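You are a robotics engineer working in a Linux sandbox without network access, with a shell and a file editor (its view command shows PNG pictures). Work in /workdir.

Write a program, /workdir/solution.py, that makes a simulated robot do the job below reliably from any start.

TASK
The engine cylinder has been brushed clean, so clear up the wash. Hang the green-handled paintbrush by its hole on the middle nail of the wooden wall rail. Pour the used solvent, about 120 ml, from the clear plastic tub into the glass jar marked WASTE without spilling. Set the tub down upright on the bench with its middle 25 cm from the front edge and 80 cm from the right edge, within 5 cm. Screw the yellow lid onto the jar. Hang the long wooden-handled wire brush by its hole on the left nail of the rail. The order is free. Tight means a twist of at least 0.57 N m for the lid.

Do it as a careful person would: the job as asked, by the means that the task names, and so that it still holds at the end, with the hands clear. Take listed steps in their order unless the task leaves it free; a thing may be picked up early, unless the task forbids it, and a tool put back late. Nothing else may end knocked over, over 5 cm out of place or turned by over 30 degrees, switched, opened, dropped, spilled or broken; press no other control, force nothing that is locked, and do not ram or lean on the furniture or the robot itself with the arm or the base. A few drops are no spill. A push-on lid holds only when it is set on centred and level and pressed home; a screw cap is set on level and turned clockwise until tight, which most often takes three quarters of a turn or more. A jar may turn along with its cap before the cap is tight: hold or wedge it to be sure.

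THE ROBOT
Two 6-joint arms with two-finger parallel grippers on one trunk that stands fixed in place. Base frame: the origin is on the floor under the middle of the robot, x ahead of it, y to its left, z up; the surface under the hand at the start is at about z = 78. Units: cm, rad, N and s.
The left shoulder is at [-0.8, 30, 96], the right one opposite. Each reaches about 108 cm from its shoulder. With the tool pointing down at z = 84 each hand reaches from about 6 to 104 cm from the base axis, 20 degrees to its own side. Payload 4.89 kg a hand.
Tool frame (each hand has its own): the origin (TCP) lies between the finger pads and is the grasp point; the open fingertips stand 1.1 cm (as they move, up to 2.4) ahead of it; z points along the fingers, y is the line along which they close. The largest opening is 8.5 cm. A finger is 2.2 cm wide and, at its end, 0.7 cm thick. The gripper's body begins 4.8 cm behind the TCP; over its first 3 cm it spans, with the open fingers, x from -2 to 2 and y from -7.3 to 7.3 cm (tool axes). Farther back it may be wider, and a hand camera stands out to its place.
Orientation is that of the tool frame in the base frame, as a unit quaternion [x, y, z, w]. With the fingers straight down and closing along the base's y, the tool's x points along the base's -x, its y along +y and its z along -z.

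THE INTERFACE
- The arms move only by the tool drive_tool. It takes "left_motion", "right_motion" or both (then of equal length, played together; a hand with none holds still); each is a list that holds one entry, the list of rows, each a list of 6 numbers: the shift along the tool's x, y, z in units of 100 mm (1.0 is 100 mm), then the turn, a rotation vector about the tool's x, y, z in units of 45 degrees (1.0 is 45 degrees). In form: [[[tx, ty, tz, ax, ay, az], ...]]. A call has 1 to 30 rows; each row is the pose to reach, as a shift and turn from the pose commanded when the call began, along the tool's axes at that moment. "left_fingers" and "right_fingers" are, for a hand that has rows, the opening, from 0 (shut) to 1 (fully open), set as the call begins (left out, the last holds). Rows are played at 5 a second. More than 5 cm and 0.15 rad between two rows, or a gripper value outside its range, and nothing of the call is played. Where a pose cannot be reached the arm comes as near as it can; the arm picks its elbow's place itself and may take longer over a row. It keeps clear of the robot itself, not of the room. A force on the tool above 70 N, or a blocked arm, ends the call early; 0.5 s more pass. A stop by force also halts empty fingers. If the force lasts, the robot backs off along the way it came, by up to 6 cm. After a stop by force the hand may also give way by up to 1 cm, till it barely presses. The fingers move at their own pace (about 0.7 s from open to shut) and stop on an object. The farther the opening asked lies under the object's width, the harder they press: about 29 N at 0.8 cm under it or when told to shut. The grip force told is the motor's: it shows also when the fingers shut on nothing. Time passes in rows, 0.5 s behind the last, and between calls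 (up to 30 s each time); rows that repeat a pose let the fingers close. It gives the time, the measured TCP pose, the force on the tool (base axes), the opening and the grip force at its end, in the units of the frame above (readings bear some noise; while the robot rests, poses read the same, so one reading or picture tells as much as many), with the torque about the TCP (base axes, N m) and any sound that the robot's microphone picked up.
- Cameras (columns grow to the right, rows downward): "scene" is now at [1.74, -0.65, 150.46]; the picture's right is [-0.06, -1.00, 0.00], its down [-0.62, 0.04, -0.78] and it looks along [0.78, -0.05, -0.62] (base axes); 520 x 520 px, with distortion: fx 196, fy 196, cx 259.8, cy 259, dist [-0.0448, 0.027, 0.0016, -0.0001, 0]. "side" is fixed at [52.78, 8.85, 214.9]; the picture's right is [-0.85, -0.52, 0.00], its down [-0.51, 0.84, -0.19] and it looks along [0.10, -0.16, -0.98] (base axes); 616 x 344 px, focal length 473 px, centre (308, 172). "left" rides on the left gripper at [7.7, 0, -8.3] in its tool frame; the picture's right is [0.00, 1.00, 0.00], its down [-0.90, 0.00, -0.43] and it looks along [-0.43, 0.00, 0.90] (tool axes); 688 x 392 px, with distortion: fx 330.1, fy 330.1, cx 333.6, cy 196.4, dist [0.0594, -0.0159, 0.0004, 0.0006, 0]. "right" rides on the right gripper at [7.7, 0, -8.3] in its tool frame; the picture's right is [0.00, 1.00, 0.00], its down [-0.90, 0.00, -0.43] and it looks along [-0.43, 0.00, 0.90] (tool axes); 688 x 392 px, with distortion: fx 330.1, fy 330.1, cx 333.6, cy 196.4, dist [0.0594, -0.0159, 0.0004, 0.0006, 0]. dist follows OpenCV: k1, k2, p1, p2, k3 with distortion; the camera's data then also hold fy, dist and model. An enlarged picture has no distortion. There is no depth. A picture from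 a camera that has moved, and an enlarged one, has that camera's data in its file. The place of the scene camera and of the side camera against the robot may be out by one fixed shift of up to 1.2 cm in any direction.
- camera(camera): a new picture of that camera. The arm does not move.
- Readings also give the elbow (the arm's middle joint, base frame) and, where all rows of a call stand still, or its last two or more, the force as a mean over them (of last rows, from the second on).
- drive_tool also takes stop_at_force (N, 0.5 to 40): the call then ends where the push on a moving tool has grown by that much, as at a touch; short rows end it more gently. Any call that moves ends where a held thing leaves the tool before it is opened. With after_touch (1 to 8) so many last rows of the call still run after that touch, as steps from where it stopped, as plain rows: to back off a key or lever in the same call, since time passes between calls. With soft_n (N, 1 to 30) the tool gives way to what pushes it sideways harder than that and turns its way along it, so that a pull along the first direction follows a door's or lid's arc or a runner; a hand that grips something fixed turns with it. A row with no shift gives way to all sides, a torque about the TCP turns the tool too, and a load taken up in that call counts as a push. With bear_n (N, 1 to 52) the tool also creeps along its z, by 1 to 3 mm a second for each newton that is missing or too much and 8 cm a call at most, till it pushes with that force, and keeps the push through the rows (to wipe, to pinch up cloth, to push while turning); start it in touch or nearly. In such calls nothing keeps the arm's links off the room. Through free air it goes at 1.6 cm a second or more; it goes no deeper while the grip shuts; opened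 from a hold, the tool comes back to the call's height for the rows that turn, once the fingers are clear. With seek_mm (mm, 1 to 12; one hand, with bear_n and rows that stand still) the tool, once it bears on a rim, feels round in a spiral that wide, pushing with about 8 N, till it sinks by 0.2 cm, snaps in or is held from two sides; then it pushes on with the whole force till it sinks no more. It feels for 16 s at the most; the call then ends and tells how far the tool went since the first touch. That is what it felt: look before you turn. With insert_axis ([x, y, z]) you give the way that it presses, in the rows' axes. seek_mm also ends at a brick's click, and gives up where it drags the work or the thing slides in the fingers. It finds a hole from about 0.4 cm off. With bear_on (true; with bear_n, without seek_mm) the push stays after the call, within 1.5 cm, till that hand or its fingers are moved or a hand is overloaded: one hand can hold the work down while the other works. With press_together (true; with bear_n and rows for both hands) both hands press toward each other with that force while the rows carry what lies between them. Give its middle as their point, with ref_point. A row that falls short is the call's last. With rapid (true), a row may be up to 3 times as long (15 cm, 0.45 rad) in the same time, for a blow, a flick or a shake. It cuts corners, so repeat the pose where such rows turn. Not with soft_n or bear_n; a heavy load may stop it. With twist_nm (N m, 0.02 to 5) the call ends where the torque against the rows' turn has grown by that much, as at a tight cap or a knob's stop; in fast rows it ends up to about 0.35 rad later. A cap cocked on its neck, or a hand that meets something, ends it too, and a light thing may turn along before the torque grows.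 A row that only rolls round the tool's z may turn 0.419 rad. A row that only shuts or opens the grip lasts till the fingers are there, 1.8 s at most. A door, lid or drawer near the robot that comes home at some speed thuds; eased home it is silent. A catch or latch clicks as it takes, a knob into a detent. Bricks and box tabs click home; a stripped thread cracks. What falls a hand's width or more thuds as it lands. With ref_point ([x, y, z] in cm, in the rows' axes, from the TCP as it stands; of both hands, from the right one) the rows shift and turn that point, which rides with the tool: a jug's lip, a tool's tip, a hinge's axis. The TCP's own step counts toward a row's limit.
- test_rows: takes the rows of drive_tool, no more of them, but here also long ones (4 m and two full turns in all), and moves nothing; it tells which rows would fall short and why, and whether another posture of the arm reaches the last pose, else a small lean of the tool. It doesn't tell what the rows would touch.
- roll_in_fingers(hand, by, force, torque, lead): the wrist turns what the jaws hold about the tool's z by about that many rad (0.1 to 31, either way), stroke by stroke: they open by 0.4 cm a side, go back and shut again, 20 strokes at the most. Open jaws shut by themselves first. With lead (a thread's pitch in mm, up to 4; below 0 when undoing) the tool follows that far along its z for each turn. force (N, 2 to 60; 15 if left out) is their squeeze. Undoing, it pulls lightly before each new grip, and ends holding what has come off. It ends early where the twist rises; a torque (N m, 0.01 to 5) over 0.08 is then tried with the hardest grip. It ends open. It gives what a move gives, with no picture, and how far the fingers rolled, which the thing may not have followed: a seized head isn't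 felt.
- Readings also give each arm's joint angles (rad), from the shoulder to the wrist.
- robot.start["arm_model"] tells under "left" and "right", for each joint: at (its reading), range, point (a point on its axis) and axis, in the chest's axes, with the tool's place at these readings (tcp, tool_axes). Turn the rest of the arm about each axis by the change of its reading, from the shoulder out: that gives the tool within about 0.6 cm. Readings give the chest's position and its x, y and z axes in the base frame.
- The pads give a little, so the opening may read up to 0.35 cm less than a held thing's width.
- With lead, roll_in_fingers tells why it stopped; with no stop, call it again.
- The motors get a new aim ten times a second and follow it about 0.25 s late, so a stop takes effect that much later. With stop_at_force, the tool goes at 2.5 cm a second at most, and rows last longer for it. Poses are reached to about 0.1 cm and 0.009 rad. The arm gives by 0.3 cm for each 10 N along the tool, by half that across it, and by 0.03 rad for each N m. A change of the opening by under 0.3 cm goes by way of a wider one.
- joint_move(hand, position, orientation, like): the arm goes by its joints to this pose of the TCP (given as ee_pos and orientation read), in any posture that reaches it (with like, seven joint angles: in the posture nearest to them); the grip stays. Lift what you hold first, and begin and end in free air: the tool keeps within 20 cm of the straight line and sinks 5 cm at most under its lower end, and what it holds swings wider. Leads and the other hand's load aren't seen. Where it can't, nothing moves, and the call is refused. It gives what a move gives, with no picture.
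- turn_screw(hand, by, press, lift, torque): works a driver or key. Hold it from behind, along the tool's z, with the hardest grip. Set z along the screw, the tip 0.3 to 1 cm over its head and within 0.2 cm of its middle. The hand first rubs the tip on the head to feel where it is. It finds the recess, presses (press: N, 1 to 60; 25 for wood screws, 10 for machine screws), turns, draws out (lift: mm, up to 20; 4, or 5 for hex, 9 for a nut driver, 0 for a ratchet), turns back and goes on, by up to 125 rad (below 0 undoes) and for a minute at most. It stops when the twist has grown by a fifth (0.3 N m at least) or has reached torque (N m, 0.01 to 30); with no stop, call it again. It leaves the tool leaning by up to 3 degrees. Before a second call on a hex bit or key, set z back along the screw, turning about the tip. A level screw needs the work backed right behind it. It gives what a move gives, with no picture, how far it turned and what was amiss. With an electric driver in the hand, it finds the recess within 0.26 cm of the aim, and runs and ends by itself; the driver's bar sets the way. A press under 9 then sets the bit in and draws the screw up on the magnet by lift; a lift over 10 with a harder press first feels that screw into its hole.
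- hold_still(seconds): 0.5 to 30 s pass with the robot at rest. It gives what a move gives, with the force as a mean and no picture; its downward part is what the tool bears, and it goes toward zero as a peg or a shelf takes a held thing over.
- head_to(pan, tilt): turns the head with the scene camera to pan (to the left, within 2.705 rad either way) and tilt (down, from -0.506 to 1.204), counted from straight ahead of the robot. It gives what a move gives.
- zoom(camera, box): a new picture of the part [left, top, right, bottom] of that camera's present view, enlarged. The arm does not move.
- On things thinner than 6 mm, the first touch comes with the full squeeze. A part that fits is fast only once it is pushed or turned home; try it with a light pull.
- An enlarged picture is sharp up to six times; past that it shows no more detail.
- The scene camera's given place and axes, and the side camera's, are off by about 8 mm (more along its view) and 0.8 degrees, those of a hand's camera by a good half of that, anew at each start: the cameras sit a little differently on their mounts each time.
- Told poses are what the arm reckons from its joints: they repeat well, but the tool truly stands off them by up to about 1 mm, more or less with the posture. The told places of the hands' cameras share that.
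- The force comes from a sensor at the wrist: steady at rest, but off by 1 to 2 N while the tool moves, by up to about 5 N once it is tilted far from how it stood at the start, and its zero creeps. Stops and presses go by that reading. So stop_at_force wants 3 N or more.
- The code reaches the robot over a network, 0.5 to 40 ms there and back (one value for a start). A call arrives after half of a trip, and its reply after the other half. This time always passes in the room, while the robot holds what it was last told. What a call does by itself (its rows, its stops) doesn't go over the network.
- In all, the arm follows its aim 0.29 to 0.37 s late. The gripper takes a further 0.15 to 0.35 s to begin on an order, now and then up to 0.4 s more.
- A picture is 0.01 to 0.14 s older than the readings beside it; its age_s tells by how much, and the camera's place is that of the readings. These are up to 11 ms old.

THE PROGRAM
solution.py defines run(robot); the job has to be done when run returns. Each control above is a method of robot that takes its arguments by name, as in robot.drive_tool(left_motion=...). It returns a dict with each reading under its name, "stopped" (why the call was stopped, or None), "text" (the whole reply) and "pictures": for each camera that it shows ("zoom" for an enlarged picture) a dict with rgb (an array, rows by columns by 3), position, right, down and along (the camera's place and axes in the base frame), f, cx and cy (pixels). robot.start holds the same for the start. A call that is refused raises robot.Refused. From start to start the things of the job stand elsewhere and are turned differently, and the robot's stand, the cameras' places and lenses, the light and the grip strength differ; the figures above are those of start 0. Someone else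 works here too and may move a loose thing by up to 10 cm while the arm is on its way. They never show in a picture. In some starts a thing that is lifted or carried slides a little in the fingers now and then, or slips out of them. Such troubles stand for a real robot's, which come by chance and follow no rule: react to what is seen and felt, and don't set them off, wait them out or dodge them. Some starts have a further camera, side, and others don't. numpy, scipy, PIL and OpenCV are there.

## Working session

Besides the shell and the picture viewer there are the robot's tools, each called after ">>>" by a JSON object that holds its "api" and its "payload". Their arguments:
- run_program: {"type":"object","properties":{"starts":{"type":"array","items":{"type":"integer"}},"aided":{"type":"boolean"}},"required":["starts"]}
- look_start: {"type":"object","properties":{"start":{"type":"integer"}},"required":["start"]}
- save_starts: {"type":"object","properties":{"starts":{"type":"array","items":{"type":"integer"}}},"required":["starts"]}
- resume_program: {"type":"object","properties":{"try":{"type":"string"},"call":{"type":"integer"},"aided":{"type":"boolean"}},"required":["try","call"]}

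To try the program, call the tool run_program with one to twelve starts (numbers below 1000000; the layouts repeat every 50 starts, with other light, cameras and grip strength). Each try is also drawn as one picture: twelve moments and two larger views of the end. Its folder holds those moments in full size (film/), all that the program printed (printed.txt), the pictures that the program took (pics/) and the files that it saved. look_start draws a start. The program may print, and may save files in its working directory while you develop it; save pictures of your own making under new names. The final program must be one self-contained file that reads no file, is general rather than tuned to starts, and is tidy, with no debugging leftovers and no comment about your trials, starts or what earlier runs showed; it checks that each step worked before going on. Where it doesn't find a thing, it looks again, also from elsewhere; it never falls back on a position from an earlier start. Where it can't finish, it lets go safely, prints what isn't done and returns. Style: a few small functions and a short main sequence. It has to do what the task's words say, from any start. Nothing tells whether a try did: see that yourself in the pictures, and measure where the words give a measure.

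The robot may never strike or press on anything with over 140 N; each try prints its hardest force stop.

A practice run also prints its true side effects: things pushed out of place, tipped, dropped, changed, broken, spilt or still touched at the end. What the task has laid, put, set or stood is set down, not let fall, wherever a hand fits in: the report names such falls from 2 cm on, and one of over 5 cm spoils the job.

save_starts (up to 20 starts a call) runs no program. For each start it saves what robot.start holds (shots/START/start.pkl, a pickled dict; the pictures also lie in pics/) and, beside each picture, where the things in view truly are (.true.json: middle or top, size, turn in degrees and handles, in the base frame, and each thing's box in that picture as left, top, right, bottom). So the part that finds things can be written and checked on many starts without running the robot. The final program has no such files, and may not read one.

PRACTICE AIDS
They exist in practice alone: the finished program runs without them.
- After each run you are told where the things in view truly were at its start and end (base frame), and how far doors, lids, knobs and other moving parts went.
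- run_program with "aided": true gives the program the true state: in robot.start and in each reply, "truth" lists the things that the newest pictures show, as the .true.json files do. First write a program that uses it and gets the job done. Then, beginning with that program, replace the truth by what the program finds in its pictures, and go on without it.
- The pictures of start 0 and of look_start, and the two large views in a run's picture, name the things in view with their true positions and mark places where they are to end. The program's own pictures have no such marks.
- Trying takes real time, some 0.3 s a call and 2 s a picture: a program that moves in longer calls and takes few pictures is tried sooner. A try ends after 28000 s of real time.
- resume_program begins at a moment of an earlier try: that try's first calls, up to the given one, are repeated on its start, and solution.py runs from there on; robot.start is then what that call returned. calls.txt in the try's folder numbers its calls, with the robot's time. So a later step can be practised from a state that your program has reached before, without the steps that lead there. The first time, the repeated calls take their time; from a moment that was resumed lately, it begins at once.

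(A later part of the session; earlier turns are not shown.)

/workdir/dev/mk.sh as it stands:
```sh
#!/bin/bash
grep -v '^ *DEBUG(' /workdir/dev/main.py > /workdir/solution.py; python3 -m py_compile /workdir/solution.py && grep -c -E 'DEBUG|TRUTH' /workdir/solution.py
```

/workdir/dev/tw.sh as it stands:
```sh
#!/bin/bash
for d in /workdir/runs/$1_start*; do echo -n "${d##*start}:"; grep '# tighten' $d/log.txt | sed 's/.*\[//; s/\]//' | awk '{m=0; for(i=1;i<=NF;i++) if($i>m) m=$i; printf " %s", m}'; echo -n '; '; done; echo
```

```bash
cd /workdir/dev; cp main.py main_v11.py; ./tw.sh 073; ./mk.sh; awk 'length>120' ../solution.py; wc ../solution.py; python3 -m pyflakes ../solution.py; cat mk.sh
```

```text
245: 0.69 0.76; 
0
 1117  7085 51525 ../solution.py
#!/bin/bash
grep -v '^ *DEBUG(' /workdir/dev/main.py > /workdir/solution.py; python3 -m py_compile /workdir/solution.py && grep -c -E 'DEBUG|TRUTH' /workdir/solution.py
python3.13: No module named pyflakes
```

```bash
cd /workdir; sed -n 1,420p solution.py
```

```text
"""Clears up the wash: hangs both brushes, empties the tub into the jar, sets it down, screws the lid on.

Lengths are in cm. A pose is a 4 x 4 matrix, in the base frame unless said otherwise.
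"""
from collections import namedtuple

import cv2
import numpy as np
from numpy import radians as rad
from numpy.linalg import inv, norm
from scipy.optimize import least_squares
from scipy.spatial.distance import cdist
from scipy.spatial.transform import Rotation

X, Y, Z = np.eye(3)
BENCH = 78.0      # height of the bench top
CRUISE = 104.0    # TCP height at which a hand and its load pass over the things on the bench
OPEN = 8.5        # widest opening of the fingers
TIPS = 2.4        # shut fingertips ahead of the TCP


class Failed(Exception):
    """A step did not work."""


# ---------------------------------------------------------------- geometry

def unit(v):
    return np.asarray(v, float) / norm(v, axis=-1, keepdims=True)


def heading(angle):
    return np.array([np.cos(angle), np.sin(angle), 0.0])


def pose(origin, z, x):
    z = unit(z)
    x = unit(x - z * np.dot(x, z))
    return np.vstack([np.column_stack([x, np.cross(z, x), z, origin]), [0, 0, 0, 1]])


def shift(*v):
    return pose(np.ravel(v), Z, X)


def turn(vector):
    T = np.eye(4)
    T[:3, :3] = Rotation.from_rotvec(vector).as_matrix()
    return T


def rotvec(T):
    return Rotation.from_matrix(T[:3, :3]).as_rotvec()


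def at(T):
    return T[:3, 3]


def apply(T, points):
    return np.asarray(points, float) @ T[:3, :3].T + at(T)


def placed(T, origin):
    return shift(origin - at(T)) @ T


def between(A, B, step=4.0, angle=0.13):
    """Poses in even steps on the straight way from A to B."""
    way, spin = at(B) - at(A), rotvec(inv(A) @ B)
    n = int(max(norm(way) / step, norm(spin) / angle)) + 1
    return [shift(way * k / n) @ A @ turn(spin * k / n) for k in range(1, n + 1)]


def grid(span, scale):
    """x and y of a square of half-side span, with scale points to the cm."""
    ticks = np.arange(-round(span * scale), round(span * scale) + 1) / scale
    return np.meshgrid(ticks, ticks)


# ---------------------------------------------------------------- the robot

UPPER_ARM, FOREARM, SIDESTEP, WRIST, HAND = 42.5, 39.2, 13.4, 10.0, 24.2
HAND_OUTLINE = [[x, y * side, z] for x, y, z in ((10, 3, -8), (2, 7, -7), (-2, 7, -7), (0, 2, -16), (0, 3, -27))
                for side in (1, -1)]
ARM_BASE = np.array([6.0, -42.0, 96.0])    # of the right arm; the left one is its mirror image
JOINT_LOW = np.array([-2.96, -1.65, -np.inf, -1.15, 0.3, -3.05])
JOINT_HIGH = np.array([2.96, 1.95, 2.77, 4.76, 2.84, 3.05])


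class Picture:
    """A hand camera's picture, with its colour cast and the error of its mount taken out."""

    def __init__(self, data, mount_error, cast):
        self.rgb = (data["rgb"] / cast).astype(np.float32)
        self.pose = pose(data["position"], data["along"], data["right"]) @ mount_error
        self.lens = np.array([[data["f"], 0, data["cx"]], [0, data.get("fy", data["f"]), data["cy"]], [0, 0, 1]])
        self.dist = np.zeros(5) if data.get("dist") is None else np.array(data["dist"], float)

    def pixel(self, points, camera=None):
        local = apply(inv(self.pose if camera is None else camera), points)
        x, y = (np.clip(local[..., i] / np.maximum(local[..., 2], 0.1), -1.5, 1.5) for i in (0, 1))
        k1, k2, p1, p2, k3 = self.dist
        r = x * x + y * y
        gain = 1 + r * (k1 + r * (k2 + r * k3)) + 2 * (p1 * y + p2 * x)
        return np.stack([x * gain + p2 * r, y * gain + p1 * r], -1) * self.lens.diagonal()[:2] + self.lens[:2, 2]

    def ray(self, pixels):
        xy = cv2.undistortPoints(np.array(pixels, float).reshape(-1, 1, 2), self.lens, self.dist)
        return unit(xy.reshape(np.shape(pixels)) @ self.pose[:3, :2].T + self.pose[:3, 2])

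    def flatten(self, plane, span, scale):
        """The picture as it falls on the xy plane of a pose; black where it shows nothing."""
        x, y = grid(span, scale)
        pixels = self.pixel(apply(plane, np.dstack([x, y, 0 * x])))
        return cv2.remap(self.rgb, pixels.astype(np.float32), None, cv2.INTER_LINEAR)


class Arm:
    def __init__(self, robot, side):
        self.robot, self.side = robot, side
        self.sign = 1 if side == "right" else -1
        self.mirror = np.diag([1.0, self.sign, 1, 1])
        self.mount_error, self.cast = np.eye(4), np.ones(3)
        self.read(robot.start)
        self.aim = self.pose
        self.taken_at = None    # where the hand picked up what it holds
        self.misses = 0         # grips in a row that got hold of nothing
        self.first = Picture(robot.start["pictures"][side], self.mount_error, self.cast)
        self.mount = inv(self.pose) @ self.first.pose

    def read(self, reply):
        place, quaternion, self.force, self.moment, self.gap = (
            np.array(reply[f"{self.side}_{key}"], float)
            for key in ("ee_pos", "orientation", "wrist_force", "moment", "finger_gap"))
        self.pose = shift(place) @ turn(Rotation.from_quat(quaternion).as_rotvec())

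    def joints(self, T):
        """Joint angles for a tool pose, and how much farther the arm could stretch."""
        x, _, z, origin = (self.mirror @ T @ self.mirror)[:3].T
        centre = origin - HAND * z - ARM_BASE
        q1 = np.arctan2(centre[1], centre[0]) - np.arcsin(min(1, SIDESTEP / norm(centre[:2])))
        out, across = heading(q1), heading(q1 + np.pi / 2)
        link = unit(np.cross(z, across))
        far, high = np.array([out, Z]) @ (centre - WRIST * link)
        q3 = np.arccos(np.clip((far**2 + high**2 - UPPER_ARM**2 - FOREARM**2) / (2 * UPPER_ARM * FOREARM), -1, 1))
        q2 = np.arctan2(far, high) - np.arctan2(FOREARM * np.sin(q3), UPPER_ARM + FOREARM * np.cos(q3))
        q4 = (q2 + q3 + np.arctan2(link[2], link @ out) + 1.33) % (2 * np.pi) - 1.33
        q6 = np.arctan2(x @ np.cross(link, z), -x @ link)
        return np.array([q1, q2, q3, q4, np.arccos(z @ across), q6]), UPPER_ARM + FOREARM - np.hypot(far, high)

    def attitude(self, q):
        """The tool's orientation at these joint angles."""
        T = turn(Z * q[0]) @ turn(Y * (np.pi + q[1] + q[2] - q[3])) @ turn(X * (q[4] - np.pi / 2)) @ turn(Z * q[5])
        return self.mirror @ T @ self.mirror

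    def rolled(self, T, roll):
        """T turned about its z until the last joint stands at roll."""
        return T @ turn(Z * self.sign * (roll - self.joints(T)[0][5]))

    def drawn_in(self, T):
        """T shifted toward the arm's base as far as its reach asks for."""
        for _ in range(3):
            T = shift(min(self.joints(T)[1] - 0.5, 0) * self.outward(at(T))) @ T
        return T

    def above(self, T):
        return self.drawn_in(shift(Z * max(0, CRUISE - T[2, 3])) @ T)

    def outward(self, spot):
        return unit((spot - apply(self.mirror, ARM_BASE)) * [1, 1, 0])

    def slack(self, T, load=()):
        """The least room, in cm, to the end of the arm's reach, to its joint limits and to the robot's body."""
        q, stretch = self.joints(T)
        out, aside = heading(q[0]), SIDESTEP * heading(q[0] + np.pi / 2)
        elbow = ARM_BASE + UPPER_ARM * (np.sin(q[1]) * out + np.cos(q[1]) * Z)
        wrist = elbow + FOREARM * (np.sin(q[1] + q[2]) * out + np.cos(q[1] + q[2]) * Z)
        chain = [ARM_BASE, ARM_BASE + aside, elbow + aside, elbow, wrist]
        links = np.linspace(chain[:-1], chain[1:], 9).reshape(-1, 3)
        root, *hand = apply(self.mirror @ T, [-HAND * Z, [10, 0, -9], [0, 0, -10], *load])
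        return min(stretch, 20 * min(*(q - JOINT_LOW), *(JOINT_HIGH - q)), cdist(links, hand).min() - 7,
                   np.min(hand, 0)[0] - 17, root[0] - 22, norm(root - ARM_BASE * [1, -1, 1]) - 36,
                   wrist[2] - BENCH - 19)

    def motion(self, path):
        rows = [[*(at(D) / 10), *(rotvec(D) / rad(45))] for D in inv(self.aim) @ np.array(path)]
        return {f"{self.side}_motion": [rows]}

    def reaches(self, T):
        """Whether the robot finds all of the straight way to a nearby pose within reach."""
        return "fall short" not in self.robot.test_rows(**self.motion(between(self.aim, T)))["text"]

    def drive(self, path, grip=None, **options):
        """Plays a list of poses; gives the reason if it was stopped on the way."""
        if grip is not None:
            options[f"{self.side}_fingers"] = grip / OPEN
        for start in range(0, len(path), 30):
            part = path[start:start + 30]
            turns = norm(rotvec(inv(self.aim) @ part[-1])) > 0.008
            reply = self.robot.drive_tool(**self.motion(part), **options)
            self.read(reply)
            self.aim = part[-1]
            if reply["stopped"] or norm(at(self.pose) - at(self.aim)) > 4.5:
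                self.aim = self.pose if turns else placed(self.aim, at(self.pose))
                return reply["stopped"] or "a pose was out of reach"
        return None

    def follow(self, path, grip=None):
        """Plays a list of poses through free air and comes to rest."""
        stopped = self.drive(path + path[-1:] * 2, grip)
        if stopped:
            raise Failed(f"the {self.side} arm did not get through ({stopped})")
        if norm(rotvec(inv(self.aim) @ self.pose)) > 0.04:
            self.aim = self.pose
        elif norm(at(self.pose) - at(self.aim)) > 0.15:
            self.aim = placed(self.aim, at(self.pose))

    def line(self, T, step=4.0, grip=None):
        self.follow(between(self.aim, T, step), grip)

    def feel(self, T, force=5, step=0.3):
        """Creeps toward T; tells whether it touched something on the way."""
        return bool(self.drive(between(self.aim, T, step) + [T], stop_at_force=force))

    def withdraw(self, T):
        """Eases out of a contact; fingers that come free stop a call, so it goes on after a stop."""
        for _ in range(4):
            if not self.drive(between(self.aim, T, 0.3)):
                return

    def travel(self, T, grip=None):
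        """Goes straight and smoothly to T, turning the way that the wrist allows; a level load stays level."""
        start, a, b = self.aim, self.joints(self.aim)[0], self.joints(T)[0]
        way, spin, swing = at(T) - at(start), rotvec(T @ inv(start)), self.sign * ((b - a)[0] - (b - a)[5])
        yaw = spin[2] + 2 * np.pi * round((swing - spin[2]) / (2 * np.pi))
        n = int(max(np.abs(b - a).max() / 0.09, norm(way) / 2.5)) + 2
        path = [start]
        for k in (1 - np.cos(np.linspace(0, np.pi, n + 1)[1:])) / 2:
            facing = turn(Z * yaw * k) @ start if norm(spin[:2]) < 0.1 else self.attitude(a + (b - a) * k)
            path += between(path[-1], self.drawn_in(placed(facing, at(start) + way * k)), 4.9, 0.148)
        self.follow(path[1:] + between(path[-1], T), grip)

    def hop(self, T, grip=None):
        """Goes to T over the top of the things on the bench."""
        if len(between(self.aim, T, 2, 0.2)) > 1:
            self.rise()
            self.travel(self.above(T), grip)
        self.line(T, 2, grip)

    def grip(self, opening):
        self.drive([self.aim] * 4, opening)

    def rise(self):
        if self.aim[2, 3] < CRUISE - 1:
            self.line(self.above(self.aim), 2)

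    def park(self):
        self.rise()
        self.travel(pose([42, -58 * self.sign, 122], -Z, -X))

    def look(self):
        data = self.robot.camera(camera=self.side)["pictures"][self.side]
        return Picture(data, self.mount_error, self.cast)

    def zoom(self, point, radius):
        """An enlarged picture of what lies within radius of a point."""
        camera = self.pose @ self.mount @ self.mount_error
        centre, size = self.first.pixel(point, camera), np.array(self.first.rgb.shape[1::-1])
        if (centre < 0).any() or (centre > size).any():
            raise Failed("a place to look at is out of the camera's view")
        half = radius * self.first.lens[0, 0] / apply(inv(camera), point)[2]
        box = [int(v) for v in (*np.maximum(centre - half, 0), *np.minimum(centre + half, size))]
        data = self.robot.zoom(camera=self.side, box=box)["pictures"]["zoom"]
        return Picture(data, self.mount_error, self.cast)


# ---------------------------------------------------------------- what the things look like

def ramp(value, low, high):
    return np.clip((value - low) / (high - low), 0, 1)


def round_kernel(width):
    return cv2.getStructuringElement(cv2.MORPH_ELLIPSE, (int(width) | 1,) * 2)


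def narrow(image, width):
    """Keeps what stands out in streaks under width pixels wide."""
    return cv2.morphologyEx(image, cv2.MORPH_TOPHAT, round_kernel(width))


def yellow(rgb, scale):
    r, g, b = cv2.split(rgb)
    return ramp((np.minimum(r, g) - b) / (g + 60), 0.15, 0.27)


def tinged_yellow(rgb):
    """Yellow of any brightness, so also the lid's shaded side."""
    r, g, b = cv2.split(cv2.GaussianBlur(rgb, (0, 0), 1))
    return np.minimum(r, g) - b > 0.3 * (np.maximum(r, g) + 10)


def olive(rgb):
    r, g, b = cv2.split(rgb)
    return ramp((np.minimum(r, g) - b) / (g + 10), 0, 0.2)


def yellow_streak(rgb, scale):
    r, g, b = cv2.split(rgb)
    return ramp(narrow(np.minimum(r, g) - b, scale) / (np.maximum(r, g) + 60), 0.03, 0.14)


def green(rgb, scale):
    r, g, b = cv2.split(rgb)
    return ramp((g - np.maximum(r, b)) / (g + 60), 0.12, 0.26)


def wood(rgb, scale):
    """Light brown, with the pale streaks of its gloss filled in."""
    r, g, b = cv2.split(rgb)
    brown = np.minimum(ramp((r - b) / (r + 60), 0.08, 0.2), ramp((r - g) / (r + 60), 0.03, 0.085))
    return cv2.morphologyEx(brown, cv2.MORPH_CLOSE, round_kernel(1.5 * scale))


def pale_streak(rgb, scale):
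    light = np.log(cv2.GaussianBlur(rgb.min(-1), (0, 0), 0.12 * scale) + 10)
    return ramp(narrow(light, 1.6 * scale), 0.05, 0.3)


def disc(radius, bore=-1):
    return lambda x, y: (np.hypot(x, y) < radius) & (np.hypot(x, y) > bore)


def handle(stations, half_widths):
    return lambda x, y: np.abs(y) < np.interp(x, stations, half_widths, left=0, right=0)


def tub_rim(x, y):
    return disc(2.0, 1.3)(np.maximum(np.abs(x) - 5.8, 0), np.maximum(np.abs(y) - 3.45, 0))


# A thing is known by the colour of a level outline; outlines has one for each way it may lie, by height over the bench.
# It reaches size from its middle and repeats itself after symmetry degrees. A brush's x points toward its hole.
Thing = namedtuple("Thing", "name colour outlines size symmetry contrast")
LID_RADIUS, JAR_RING, JAR_MOUTH, LID_SEAT, TUB_HEIGHT, ON_SIDE = 4.26, 12.4, 13.8, 14.4, 5.5, 1.5
HANDLE_FACE = handle([-6, -5, -4, -2.8, 0, 2.2, 4, 5, 6], [1.75, 1.3, 0.75, 0.65, 0.95, 1.2, 1.0, 0.65, 0])
STOCK_FACE = handle([-13.3, -13, -12, -1, 0.5, 2, 10, 12.2, 13, 13.3],
                    [0, 0.9, 1.5, 1.5, 1.05, 0.95, 1.17, 1.17, 0.75, 0])
STOCK_UNTUFTED = handle([-1, 0.5, 2, 10, 12.2, 13, 13.3], [1.5, 1.05, 0.95, 1.17, 1.17, 0.75, 0])
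STOCK_EDGE = handle([-13.3, 13.3], [0.8, 0.8])
LID = Thing("lid", yellow, ((1.4, disc(LID_RADIUS)),), 4.3, 1, 0.5)
LID_ON_JAR = Thing("lid on the jar", yellow, ((LID_SEAT, disc(LID_RADIUS)),), 4.3, 1, 0.6)
JAR = Thing("jar", yellow_streak, ((JAR_RING, disc(4.18, 3.82)),), 5.0, 1, 0.28)
TUB = Thing("tub", pale_streak, ((TUB_HEIGHT, tub_rim),), 8.8, 180, 0.36)
GREEN_HANDLE = Thing("paintbrush", green, ((TUB_HEIGHT + 0.6, HANDLE_FACE), (0.6, HANDLE_FACE)), 6.3, 360, 0.5)
WOODEN_STOCK = Thing("wire brush", wood, ((3.4, STOCK_FACE), (1.0, STOCK_UNTUFTED), (ON_SIDE, STOCK_EDGE)),
                     13.3, 360, 0.67)


# ---------------------------------------------------------------- seeing

def blobs(mask, width):
    """Outlines of the parts of a mask that are at least width pixels wide."""
    mask = cv2.morphologyEx(np.uint8(mask), cv2.MORPH_OPEN, np.ones((width, width)))
    return cv2.findContours(mask, cv2.RETR_EXTERNAL, cv2.CHAIN_APPROX_NONE)[0]


def match(picture, thing, outline, plane, span, scale, angles):
    """The best contrast of a thing's outline within span of a plane's origin, and the thing's pose there."""
    x, y = grid(thing.size + 1, scale)
    image = thing.colour(picture.flatten(plane, span + thing.size + 1, scale), scale)
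    border = round_kernel(1.5 * scale)
    fits = []
    for a in rad(angles):
        inside = outline(x * np.cos(a) + y * np.sin(a), y * np.cos(a) - x * np.sin(a)).astype(np.float32)
        around = cv2.dilate(inside, border) - inside
        contrast = cv2.matchTemplate(image, inside / inside.sum() - around / around.sum(), cv2.TM_CCORR)
        _, best, _, spot = cv2.minMaxLoc(cv2.GaussianBlur(contrast, (0, 0), 0.06 * scale))
        fits.append((best, plane @ shift(*(np.array(spot) - len(contrast) // 2) / scale, 0) @ turn(Z * a)))
    return max(fits, key=lambda fit: fit[0])


def locate(picture, thing, near, span, strictness=1.0):
    """The pose of a thing that the picture shows within span of a place, or None."""
    angles, fine = np.arange(0, thing.symmetry, 3), np.arange(-3, 3.1, 0.5) if thing.symmetry > 1 else [0]
    fits = []
    for height, outline in thing.outlines:
        _, place = match(picture, thing, outline, shift(*near[:2], BENCH + height), span, 4, angles)
        fits.append(match(picture, thing, outline, place, 1, 16, fine))
    contrast, place = max(fits, key=lambda fit: fit[0])
    return place if contrast > strictness * thing.contrast else None


def ring(radius, middle=0 * Z, sweep=180):
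    """Points on a level circle, within sweep degrees of x, each with its normal."""
    return [(middle + radius * heading(a), heading(a)) for a in rad(np.arange(7.5 - sweep, sweep, 15))]


def sight(picture, guess, edges, window):
    """The origin of a shape whose edges (points, normals) lie near a guessed pose; its size tells the distance."""
    eye, scale = at(picture.pose), 80
    plane = pose(at(guess), at(guess) - eye, picture.pose[:3, 0])
    points, normals = np.array(edges).swapaxes(0, 1) @ (inv(plane) @ guess)[:3, :3].T
    points = points[:, :2] / (1 + points[:, 2:] / norm(at(guess) - eye))
    image = np.log(picture.flatten(plane, window + 1.5 * np.abs(points).max(), scale) + 20)
    slopes = np.stack([cv2.Sobel(cv2.GaussianBlur(image, (0, 0), 1.5), -1, *axis) for axis in ((1, 0), (0, 1))], -1)
    tensor, reach = slopes.swapaxes(2, 3) @ slopes, round(window * scale)
    sizes = np.geomspace(0.7, 1.45, 37)
    votes = np.zeros((len(sizes), 2 * reach + 1, 2 * reach + 1), np.float32)
    for point, (c, s) in zip(points, unit(normals[:, :2])):
        across, along = (np.abs(np.tensordot(tensor, np.float32(np.outer(v, v)))) ** 0.5 for v in ((c, s), (-s, c)))
        edge = cv2.GaussianBlur(ramp(across - 2 * along, 0, 2) ** 0.5, (0, 0), 1)
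        for layer, size in zip(votes, sizes):
            layer += cv2.getRectSubPix(edge, layer.shape, tuple(size * scale * point + len(image) // 2))
    k, row, column = np.unravel_index(np.argmax(votes * (1 - 0.2 * np.abs(sizes - 1))[:, None, None]), votes.shape)
    if votes.max() < 0.15 * len(points):
        raise Failed("the hole or the nail is not to be made out")
    return eye + (apply(plane, [(column - reach) / scale, (row - reach) / scale, 0]) - eye) / sizes[k]
```

```bash
cd /workdir; sed -n 420,790p solution.py
```

```text
def overlook(arm, spot, distance):
    """A pose that points at a spot from above, leaning no more than the arm's reach asks for."""
    out = arm.outward(spot)
    leans = [np.sin(a) * out - np.cos(a) * Z for a in rad([0, 10, -10, 20, 30, 40])]
    views = [arm.rolled(pose(spot - distance * z, z, -out), 0) @ shift(3 * X) for z in leans]
    return max(views, key=lambda T: min(arm.slack(T), 3))


def search(arm, thing, seen):
    """Likely poses of a thing: where it was last seen, then what shows from high up over all the bench within reach."""
    spots = [np.array([x, y * arm.sign, BENCH]) for x, y in ((42, -30), (66, -28), (35, -12), (60, 0), (40, -55))]
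    if thing in seen:
        spots.insert(0, at(seen[thing]))
        yield seen[thing]
    for spot in spots:
        arm.hop(overlook(arm, spot, 42), OPEN)
        place = locate(arm.look(), thing, spot, 45, 0.8)
        if place is not None and norm(at(place) - apply(arm.mirror, ARM_BASE)) < 100:
            yield place


def track(arm, thing, seen, viewpoint=None, grip=None):
    """Goes to viewpoint(the thing's pose) until the thing is seen just where expected; tells whether it is."""
    for _ in range(5):
        arm.hop(viewpoint(seen[thing]) if viewpoint else overlook(arm, at(seen[thing]), 2 * thing.size + 11), grip)
        place = locate(arm.look(), thing, at(seen[thing]), 13)
        if place is None:
            return False
        moved, seen[thing] = norm(at(place) - at(seen[thing])), place
        if moved < 0.9:
            return True
    return False


def approach(arm, thing, seen, viewpoint=None):
    """Brings an empty hand over a thing and gives the thing's pose as seen from there."""
    for place in search(arm, thing, seen):
        seen[thing] = place
        if track(arm, thing, seen, viewpoint, OPEN):
            return seen[thing]
    raise Failed(f"the {thing.name} is nowhere to be seen")


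def calibrate(arm, seen):
    """Finds how a hand's camera really sits on its mount, from the lid's outline in four views."""
    lid = at(approach(arm, LID, seen))
    circle = np.array([heading(a) for a in rad(np.arange(0, 360, 3))])
    rims, sides = np.vstack([circle * LID_RADIUS - 1.35 * Z, circle * LID_RADIUS]), circle[::5, :2].T
    views = []
    for back, height, roll in ((0, 20, 0), (11, 20, 1.57), (11, 20, -1.57), (8, 38, 0)):
        arm.travel(arm.rolled(pose(lid - back * arm.outward(lid) + height * Z, -Z, X), roll))
        picture = arm.zoom(lid, 6.5)
        found = blobs(tinged_yellow(picture.rgb), 9)
        if not found:
            raise Failed("the lid went out of view")
        views.append((picture, (max(found, key=cv2.contourArea)[:, 0] @ sides).max(0)))

    def misfit(p):
        outlines = [(picture.pixel(rims + [*p[6:], lid[2]], picture.pose @ shift(p[:3]) @ turn(p[3:6])) @ sides).max(0)
                    - extent for picture, extent in views]
        return np.concatenate(outlines + [p[:3] * 4, p[3:6] * 300])

    fit = least_squares(misfit, [0] * 6 + list(lid[:2]), loss="soft_l1")
    if np.percentile(np.abs(fit.fun), 85) > 4:
        raise Failed("the views of the lid do not agree")
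    arm.mount_error = arm.mount_error @ shift(fit.x[:3]) @ turn(fit.x[3:6])


def bench_edge(arm, spot, outward, along):
    """How far along outward the bench ends: at the first long straight change of colour beyond a spot on it."""
    for extra in (0, 8, -8):
        arm.hop(pose(spot + (8 + extra) * outward - 20 * along + 42 * Z, -Z, -along), OPEN)
        strip = arm.look().flatten(pose(spot, Z, outward), 60, 4)[140:340, 240:]
        shown = cv2.erode(strip.min(-1), np.ones((11, 11)))[:, 3:] > 0
        shade = np.log(cv2.blur(strip, (1, 9)) + 10)
        share = ((norm(shade[:, 3:] - shade[:, :-3], axis=-1) > 0.17) & shown).mean(0)
        if share.max() > 0.65:
            return spot @ outward + (np.argmax(share > 0.65) + 2.5) / 4
    raise Failed("an edge of the bench is not to be seen")


NAIL_AXIS = np.array([np.cos(rad(10)), 0, -np.sin(rad(10))])    # from a nail's tip into the rail
RAIL_LENGTH, NAIL_LENGTH, NAIL_RADIUS, TIP_TO_WALL = 31.5, 4.7, 0.105, 6.4


def find_rail(arm):
    """The middle of the rail's face: a long level brown bar on the wall ahead."""
    for y, z in ((-12, 128), (8, 134), (-32, 122)):
        arm.hop(pose([66, y * arm.sign, z], X, -Z), OPEN)
        picture = arm.look()
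        redness = cv2.blur((picture.rgb[..., 0] + 5) / (picture.rgb[..., 1] + 5), (3, 3))
        for blob in blobs(redness > 1.13 * np.median(redness), 5):
            rays = picture.ray(blob[:, 0])
            low, high = np.percentile(rays / rays[:, :1], [2, 98], axis=0)
            _, length, width = high - low
            if length > 0.4 and 5 * width < length < 8 * width:
                return at(picture.pose) + (low + high) / 2 * RAIL_LENGTH / length
    raise Failed("the rail is not to be seen")


def sight_nail(arm, guess, view, window):
    """The tip of the nail near a guess, by triangulation from both sides of a view."""
    for aside in (3, 4):
        eyes, rays = [], []
        for side in (-aside, aside):
            arm.travel(view @ shift(0, side, 0))
            picture = arm.zoom(guess, window + 0.3)
            eyes.append(at(picture.pose))
            rays.append(unit(sight(picture, placed(picture.pose, guess), ring(NAIL_RADIUS), window) - eyes[-1]))
        far = np.linalg.lstsq(np.column_stack([rays[0], -rays[1]]), eyes[1] - eyes[0], rcond=None)[0]
        a, b = eyes + far[:, None] * rays
        if norm(a - b) < 0.15 and norm(a - guess) < 1.5 * window:
            return (a + b) / 2
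    raise Failed("the nail is not to be made out")


# ---------------------------------------------------------------- picking up and putting down

def pick(arm, options, merits):
    """The way of gripping with the most merit; after each miss of the hand, another of those that will do."""
    fair = np.flatnonzero(np.array(merits) >= min(max(merits), 1))
    return options[fair[int(arm.misses * 0.618 % 1 * len(fair))] if arm.misses else np.argmax(merits)]


def take(arm, grip, opening, thinnest, thickest, aside=0 * Z):
    """Grips what lies at a pose under the hand and lifts it; the fingers come down aside of that pose and slide in."""
    arm.misses += 1
    arm.travel(shift(aside + 7 * Z) @ grip, opening)
    if arm.feel(shift(aside) @ grip, 6, 0.45) and arm.pose[2, 3] > grip[2, 3] + 0.3:
        raise Failed("the fingers met something on their way down")
    arm.drive(between(arm.aim, shift(-aside) @ arm.aim, 0.12))
    arm.grip(0)
    arm.taken_at = grip
    if not thinnest < arm.gap < thickest:
        raise Failed("the grip missed")
    arm.misses = 0
    arm.line(shift(3 * Z) @ grip, 0.5)
    arm.rise()
    if arm.gap < thinnest:
        raise Failed("it slipped out of the fingers")


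def release(arm, opening):
    arm.grip(opening)
    arm.taken_at = None
    arm.withdraw(arm.aim @ shift(-5 * Z))
    arm.rise()


def put(arm, grip):
    """Lowers what the hand holds toward a pose of the hand until it rests, and lets go."""
    if norm(at(arm.aim) - at(grip)) > 5:
        arm.hop(shift(9 * Z) @ grip)
        arm.feel(shift(2 * Z) @ grip, 5, 0.5)
    if arm.gap < 0.12:
        raise Failed("it slipped out of the fingers")
    arm.feel(shift(-3.5 * Z) @ grip, 4, 0.15)
    release(arm, min(arm.gap + 2.5, OPEN))


def room(arm, grip, thing, seen, outline=()):
    """The room for a hand and its thing's outline; a low wrist has none over the crowded back of the bench."""
    points, wrist = np.vstack([apply(grip, HAND_OUTLINE), *outline]), apply(grip, -HAND * Z)
    gaps = [norm((points - at(seen[other]))[:, :2], axis=1).min() - other.size
            for other in seen if isinstance(other, Thing) and other is not thing]
    return min(5, 4 * arm.slack(grip), max(seen["tub's place"][0] + 10 - wrist[0], wrist[2] - BENCH - 20), *gaps)


def free_place(arm, thing, seen, hold):
    """A pose on the bench between the arms that has room for a thing, and for a hand at hold in that pose's frame."""
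    outline = np.outer([-1, 0, 1], thing.size * X)
    places = [shift(seen["tub's place"] + [x, y, 0]) @ turn(Z * (np.pi + yaw)) for x in (3, -7)
              for y in (0, 8, -8, 15, -15, 22, -22) for yaw in sorted(rad(np.arange(-180, 180, 15)), key=abs)]
    return max(places, key=lambda place: room(arm, place @ hold, thing, seen, apply(place, outline)))


# ---------------------------------------------------------------- hanging a brush

# hole: its x on the brush; shank, lever: from the hole to the fingers, and to the point it swings about;
# bore: the hole's radius; sink: how far the fingertips go under the outline; nail: its y from the rail's middle;
# holds: x and width of the parts by which it can be moved; edges: those to be seen round the hole
Brush = namedtuple("Brush", "thing hole shank lever bore sink opening nail holds edges")
ROUND_END = ring(1.19, 0.1 * X, 90) + [([-x, y, 0], Y) for x in np.arange(0, 1.6, 0.15) for y in (-1.17, 1.17)]
PAINTBRUSH = Brush(GREEN_HANDLE, 4.05, 6.5, 6.5, 0.27, 0.35, 3.0, 0, ((-2.45, 1.3), (3, 2.3), (-7, 3.8)), ring(0.275))
WIRE_BRUSH = Brush(WOODEN_STOCK, 12.05, 7.6, 24.5, 0.41, 2.9, 4.5, 11, ((2, 2), (-6, 4), (-11, 4), (9, 2.3)),
                   ring(0.41, -0.65 * Z) + ring(0.41, 0.65 * Z) + ROUND_END)
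LEAN = rad(7)     # of a hand on a brush, so that its camera looks straight through the hole
THREADED = 2.6    # how far a hole is pushed past the nail's tip


def brush_grip(arm, brush, place, x=0, lean=0):
    """The hand's pose at an x along a brush."""
    sink = min(brush.sink, place[2, 3] - BENCH - 0.3)
    grip = place @ pose(x * X, np.tan(lean) * X - Z, X) @ shift((sink - TIPS) * Z)
    return arm.rolled(grip, np.clip(arm.joints(grip)[0][5], -3, 3))


def hanging_grip(arm, brush, place):
    return brush_grip(arm, brush, place, brush.hole - brush.shank, LEAN)


def lengthwise(arm, thing, place):
    """A pose that looks down along the whole length of a brush, which shows best on which face it lies."""
    views = [place @ turn(Z * angle) @ pose([thing.size - 3, 0, thing.size + 15], -Z, X) for angle in (0, np.pi)]
    return arm.drawn_in(max(views, key=lambda T: min(arm.slack(T), 3) - 0.1 * abs(arm.joints(T)[0][5])))


def find_brush(arms, thing, seen):
    """Looks for a brush with one hand, then the other; gives the arm that is over it."""
    for arm in sorted(arms, key=lambda arm: (arm.misses // 3, thing in seen and arm.sign * seen[thing][1, 3])):
        try:
            if arm.sign * approach(arm, thing, seen, lambda place: lengthwise(arm, thing, place))[1, 3] < 12:
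                return arm
        except Failed as trouble:
            print(f"With the {arm.side} hand: {trouble}")
        arm.park()
    raise Failed(f"the {thing.name} is not to be found within reach")


def on_side(place):
    return np.isclose(place[2, 3], BENCH + ON_SIDE)


def find_tufts(picture, place):
    """For the wire brush on its side: its pose with the hole forward, and the sign of the y that its tufts are at."""
    def ripple(choice):
        strip = picture.flatten(choice[0] @ shift(-7, 2 * choice[1], 0), 4, 10)[34:47].mean(axis=(0, 2))
        return np.abs(np.fft.rfft(strip * np.hanning(len(strip))))[9:14].max()

    return max(((place @ turn(Z * angle), side) for angle in (0, np.pi) for side in (1, -1)), key=ripple)


def lay_out(arm, brush, seen):
    """Lays a brush where either arm reaches it; one on its side, if held by its handle, is tipped onto its tufts."""
    place, tufts = seen[brush.thing], 0
    if on_side(place):
        brush, (place, tufts) = brush._replace(sink=0.5), find_tufts(arm.look(), place)
    ways = [(brush_grip(arm, brush, place @ shift(x, 1.35 * tufts * (x < 0), 0) @ turn(Z * angle), 0, lean), x, width)
            for x, width in brush.holds for lean in rad([0, 20, -20, 35, -35]) for angle in (0, np.pi)]
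    grip, x, width = pick(arm, ways, [min(arm.slack(T), arm.slack(shift(7 * Z) @ T), 3) for T, _, _ in ways])
    hold = shift(3.5 * Z) @ turn(-X * rad(70) * tufts * (x > 0)) @ inv(place) @ grip
    goal = free_place(arm, brush.thing, seen, hold)
    arm.travel(arm.above(grip), width + 2)
    take(arm, grip, width + 2, 0.8, width + 1)
    put(arm, goal @ hold)
    seen[brush.thing] = goal


def take_brush(arm, brush, seen):
    """Picks a brush up; gives the pose of its hole in the tool frame, with z through the hole."""
    place = approach(arm, brush.thing, seen, lambda place: shift(14 * Z) @ hanging_grip(arm, brush, place))
    grip = hanging_grip(arm, brush, place)
    if on_side(place) or arm.misses > 1 or not arm.reaches(grip):
        lay_out(arm, brush, seen)
        raise Failed("it lay awkwardly and had to be laid out first")
    take(arm, grip, brush.opening, 0.8, 2.8)
    return inv(grip) @ place @ pose([brush.hole, 0, 0.3], -Z, X)


def sight_hole(arm, brush, hole):
    """The pose of the held brush's hole as it is now: the brush may have slid or swung in the fingers."""
    if arm.gap < 0.5:
        raise Failed("it slipped out of the fingers")
    picture, pivot = arm.zoom(at(arm.pose @ hole), 2.8), apply(hole, -brush.lever * X)
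    for window in (2, 0.6, 0.3):
        found = apply(inv(arm.pose), sight(picture, arm.pose @ hole, brush.edges, window))
        hole = pose(found, np.cross(found - pivot, Y), found - pivot)
    return hole


def nail_frame(arm, tip, hole):
    """The most upright pose of a hole on a nail's tip that the arm can push home, and the slack that this leaves."""
    frames = [shift(tip) @ turn(Z * arm.sign * yaw) @ pose(0 * tip, NAIL_AXIS, Z) @ turn(-Z * arm.sign * roll)
              for roll, yaw in rad([(15, 0), (22, 0), (30, 0), (35, 3), (40, 6), (45, 8)])]
    slacks = [min(arm.slack(frame @ shift(THREADED * Z) @ inv(hole)), 1.2) for frame in frames]
    return frames[np.argmax(slacks)], max(slacks)


def plan_hanging(arms, brush, tip):
    """An arm that reaches the nail, and the brush with the deepest grip for it that leaves the hole in its view."""
    for sink in brush.sink * np.arange(1, 0.3, -0.125):
        for arm in reversed(arms) if brush.nail > 0 else arms:
            shank = min(brush.shank, at(arm.mount @ arm.mount_error)[0] - 0.4)
            hole = shift((TIPS - sink) * Z) @ turn(-Y * LEAN) @ shift(shank, 0, -0.3)
            if nail_frame(arm, tip, hole)[1] > 0.6:
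                return arm, brush._replace(sink=sink, shank=shank)
    raise Failed("the nail is out of reach")


def straighten(arm, hole, nail):
    """Swings the wire brush's heavy end up to the wall, which eases it back if it has drooped in the fingers."""
    swing = [nail @ shift(-4 * Z) @ turn(Y * angle) for angle in rad(np.arange(-10, 40, 1.5))]
    path = [T @ inv(hole) for T in swing
            if apply(T, [-WIRE_BRUSH.lever, 0, 3.7])[0] < nail[0, 3] + TIP_TO_WALL and arm.slack(T @ inv(hole)) > 0.3]
    arm.travel(shift(-8 * X) @ path[0])
    arm.drive(between(arm.aim, path[0], 1) + path, stop_at_force=8)


def thread(arm, brush, hole, tip):
    """Slips the hole of the held brush over a nail; tells whether it went on."""
    def before(distance):
        return nail @ shift(-distance * Z) @ inv(hole)

    nail, _ = nail_frame(arm, tip, hole)
    arm.travel(before(24))
    if brush.thing is WOODEN_STOCK:
        straighten(arm, hole, nail)
    arm.travel(shift(6 * Z) @ before(10))
    hole = sight_hole(arm, brush, hole)
    nail, slack = nail_frame(arm, tip, hole)
    if slack < -0.3 or norm(rotvec(hole)) > rad(25):
        raise Failed("it has swung too far in the fingers")
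    nail = placed(nail, sight_nail(arm, tip, before(5), 1.2))
    arm.line(before(2), 1)
    hole = sight_hole(arm, brush, hole)
    for _ in range(4):
        miss = at(inv(nail) @ arm.pose @ hole) * [1, 1, 0]
        if norm(miss) < 0.05:
            break
        arm.drive([shift(-nail[:3, :3] @ miss) @ arm.aim] * 4)
    arm.feel(shift(-nail[:3, 2] * at(inv(nail) @ arm.pose @ hole)[2]) @ arm.aim, 4, 0.2)
    arm.feel(shift(NAIL_AXIS * THREADED) @ arm.aim, 4, 0.2)
    offset = at(arm.pose @ sight_hole(arm, brush, hole)) - at(nail)
    if offset @ NAIL_AXIS > THREADED - 1.3 and norm(np.cross(offset, NAIL_AXIS)) < brush.bore + 0.1:
        return True
    arm.withdraw(before(3))
    return False


def hangs(picture, brush, tip):
    """Whether a picture shows the brush's handle coming down from a nail."""
    below = picture.flatten(pose(tip + THREADED * NAIL_AXIS - 7 * Z, X, Y), 4, 4)[10:23]
    profile = brush.thing.colour(below, 4).mean(0)
    return profile.max() - np.median(profile) > 0.5


def fetch_brush(arms, brush, seen, tip):
    """Gets a brush into a hand that reaches its nail; gives that arm and the hole's pose in its tool frame."""
    near, place = find_brush(arms, brush.thing, seen), seen[brush.thing]
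    arm, brush = plan_hanging(arms, brush, tip)
    if on_side(place) or min(arm.slack(shift(z * Z) @ hanging_grip(arm, brush, place)) for z in (0, 14)) < 0.6:
        lay_out(near, brush, seen)
        arm.misses = 0
    if arm is not near:
        near.park()
    return arm, take_brush(arm, brush, seen)


def hang_on(arms, seen, brush, tip):
    arm, hole = fetch_brush(arms, brush, seen, tip)
    roll = arm.joints(nail_frame(arm, tip, hole)[0] @ inv(hole))[0][5]
    arm.travel(arm.rolled(pose([60, tip[1] - 15 * arm.sign, CRUISE], -Z, X), roll))
    if not any(thread(arm, brush, hole, tip) for _ in range(2)):
        raise Failed("the hole did not go over the nail")
    for opening in (3.5, 5, 6.5, OPEN):
        arm.grip(opening)
    arm.taken_at = None
    arm.withdraw(shift(-3 * X) @ arm.aim)
    arm.line(arm.aim @ shift(-15 * Z), 1)
    if not hangs(arm.look(), brush, tip):
        raise Failed("it is not seen hanging on the nail")
    arm.park()


def hang(arms, seen, brush):
    guess = seen["rail"] + brush.nail * Y - NAIL_LENGTH * NAIL_AXIS
    scout, view = arms[int(guess[1] > 0)], pose(guess, NAIL_AXIS, -Z) @ shift(-4, 0, -18)
    scout.travel(view @ shift(8 * X))
    tip = None if hangs(scout.look(), brush, guess) else sight_nail(scout, guess, view, 3.5)
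```

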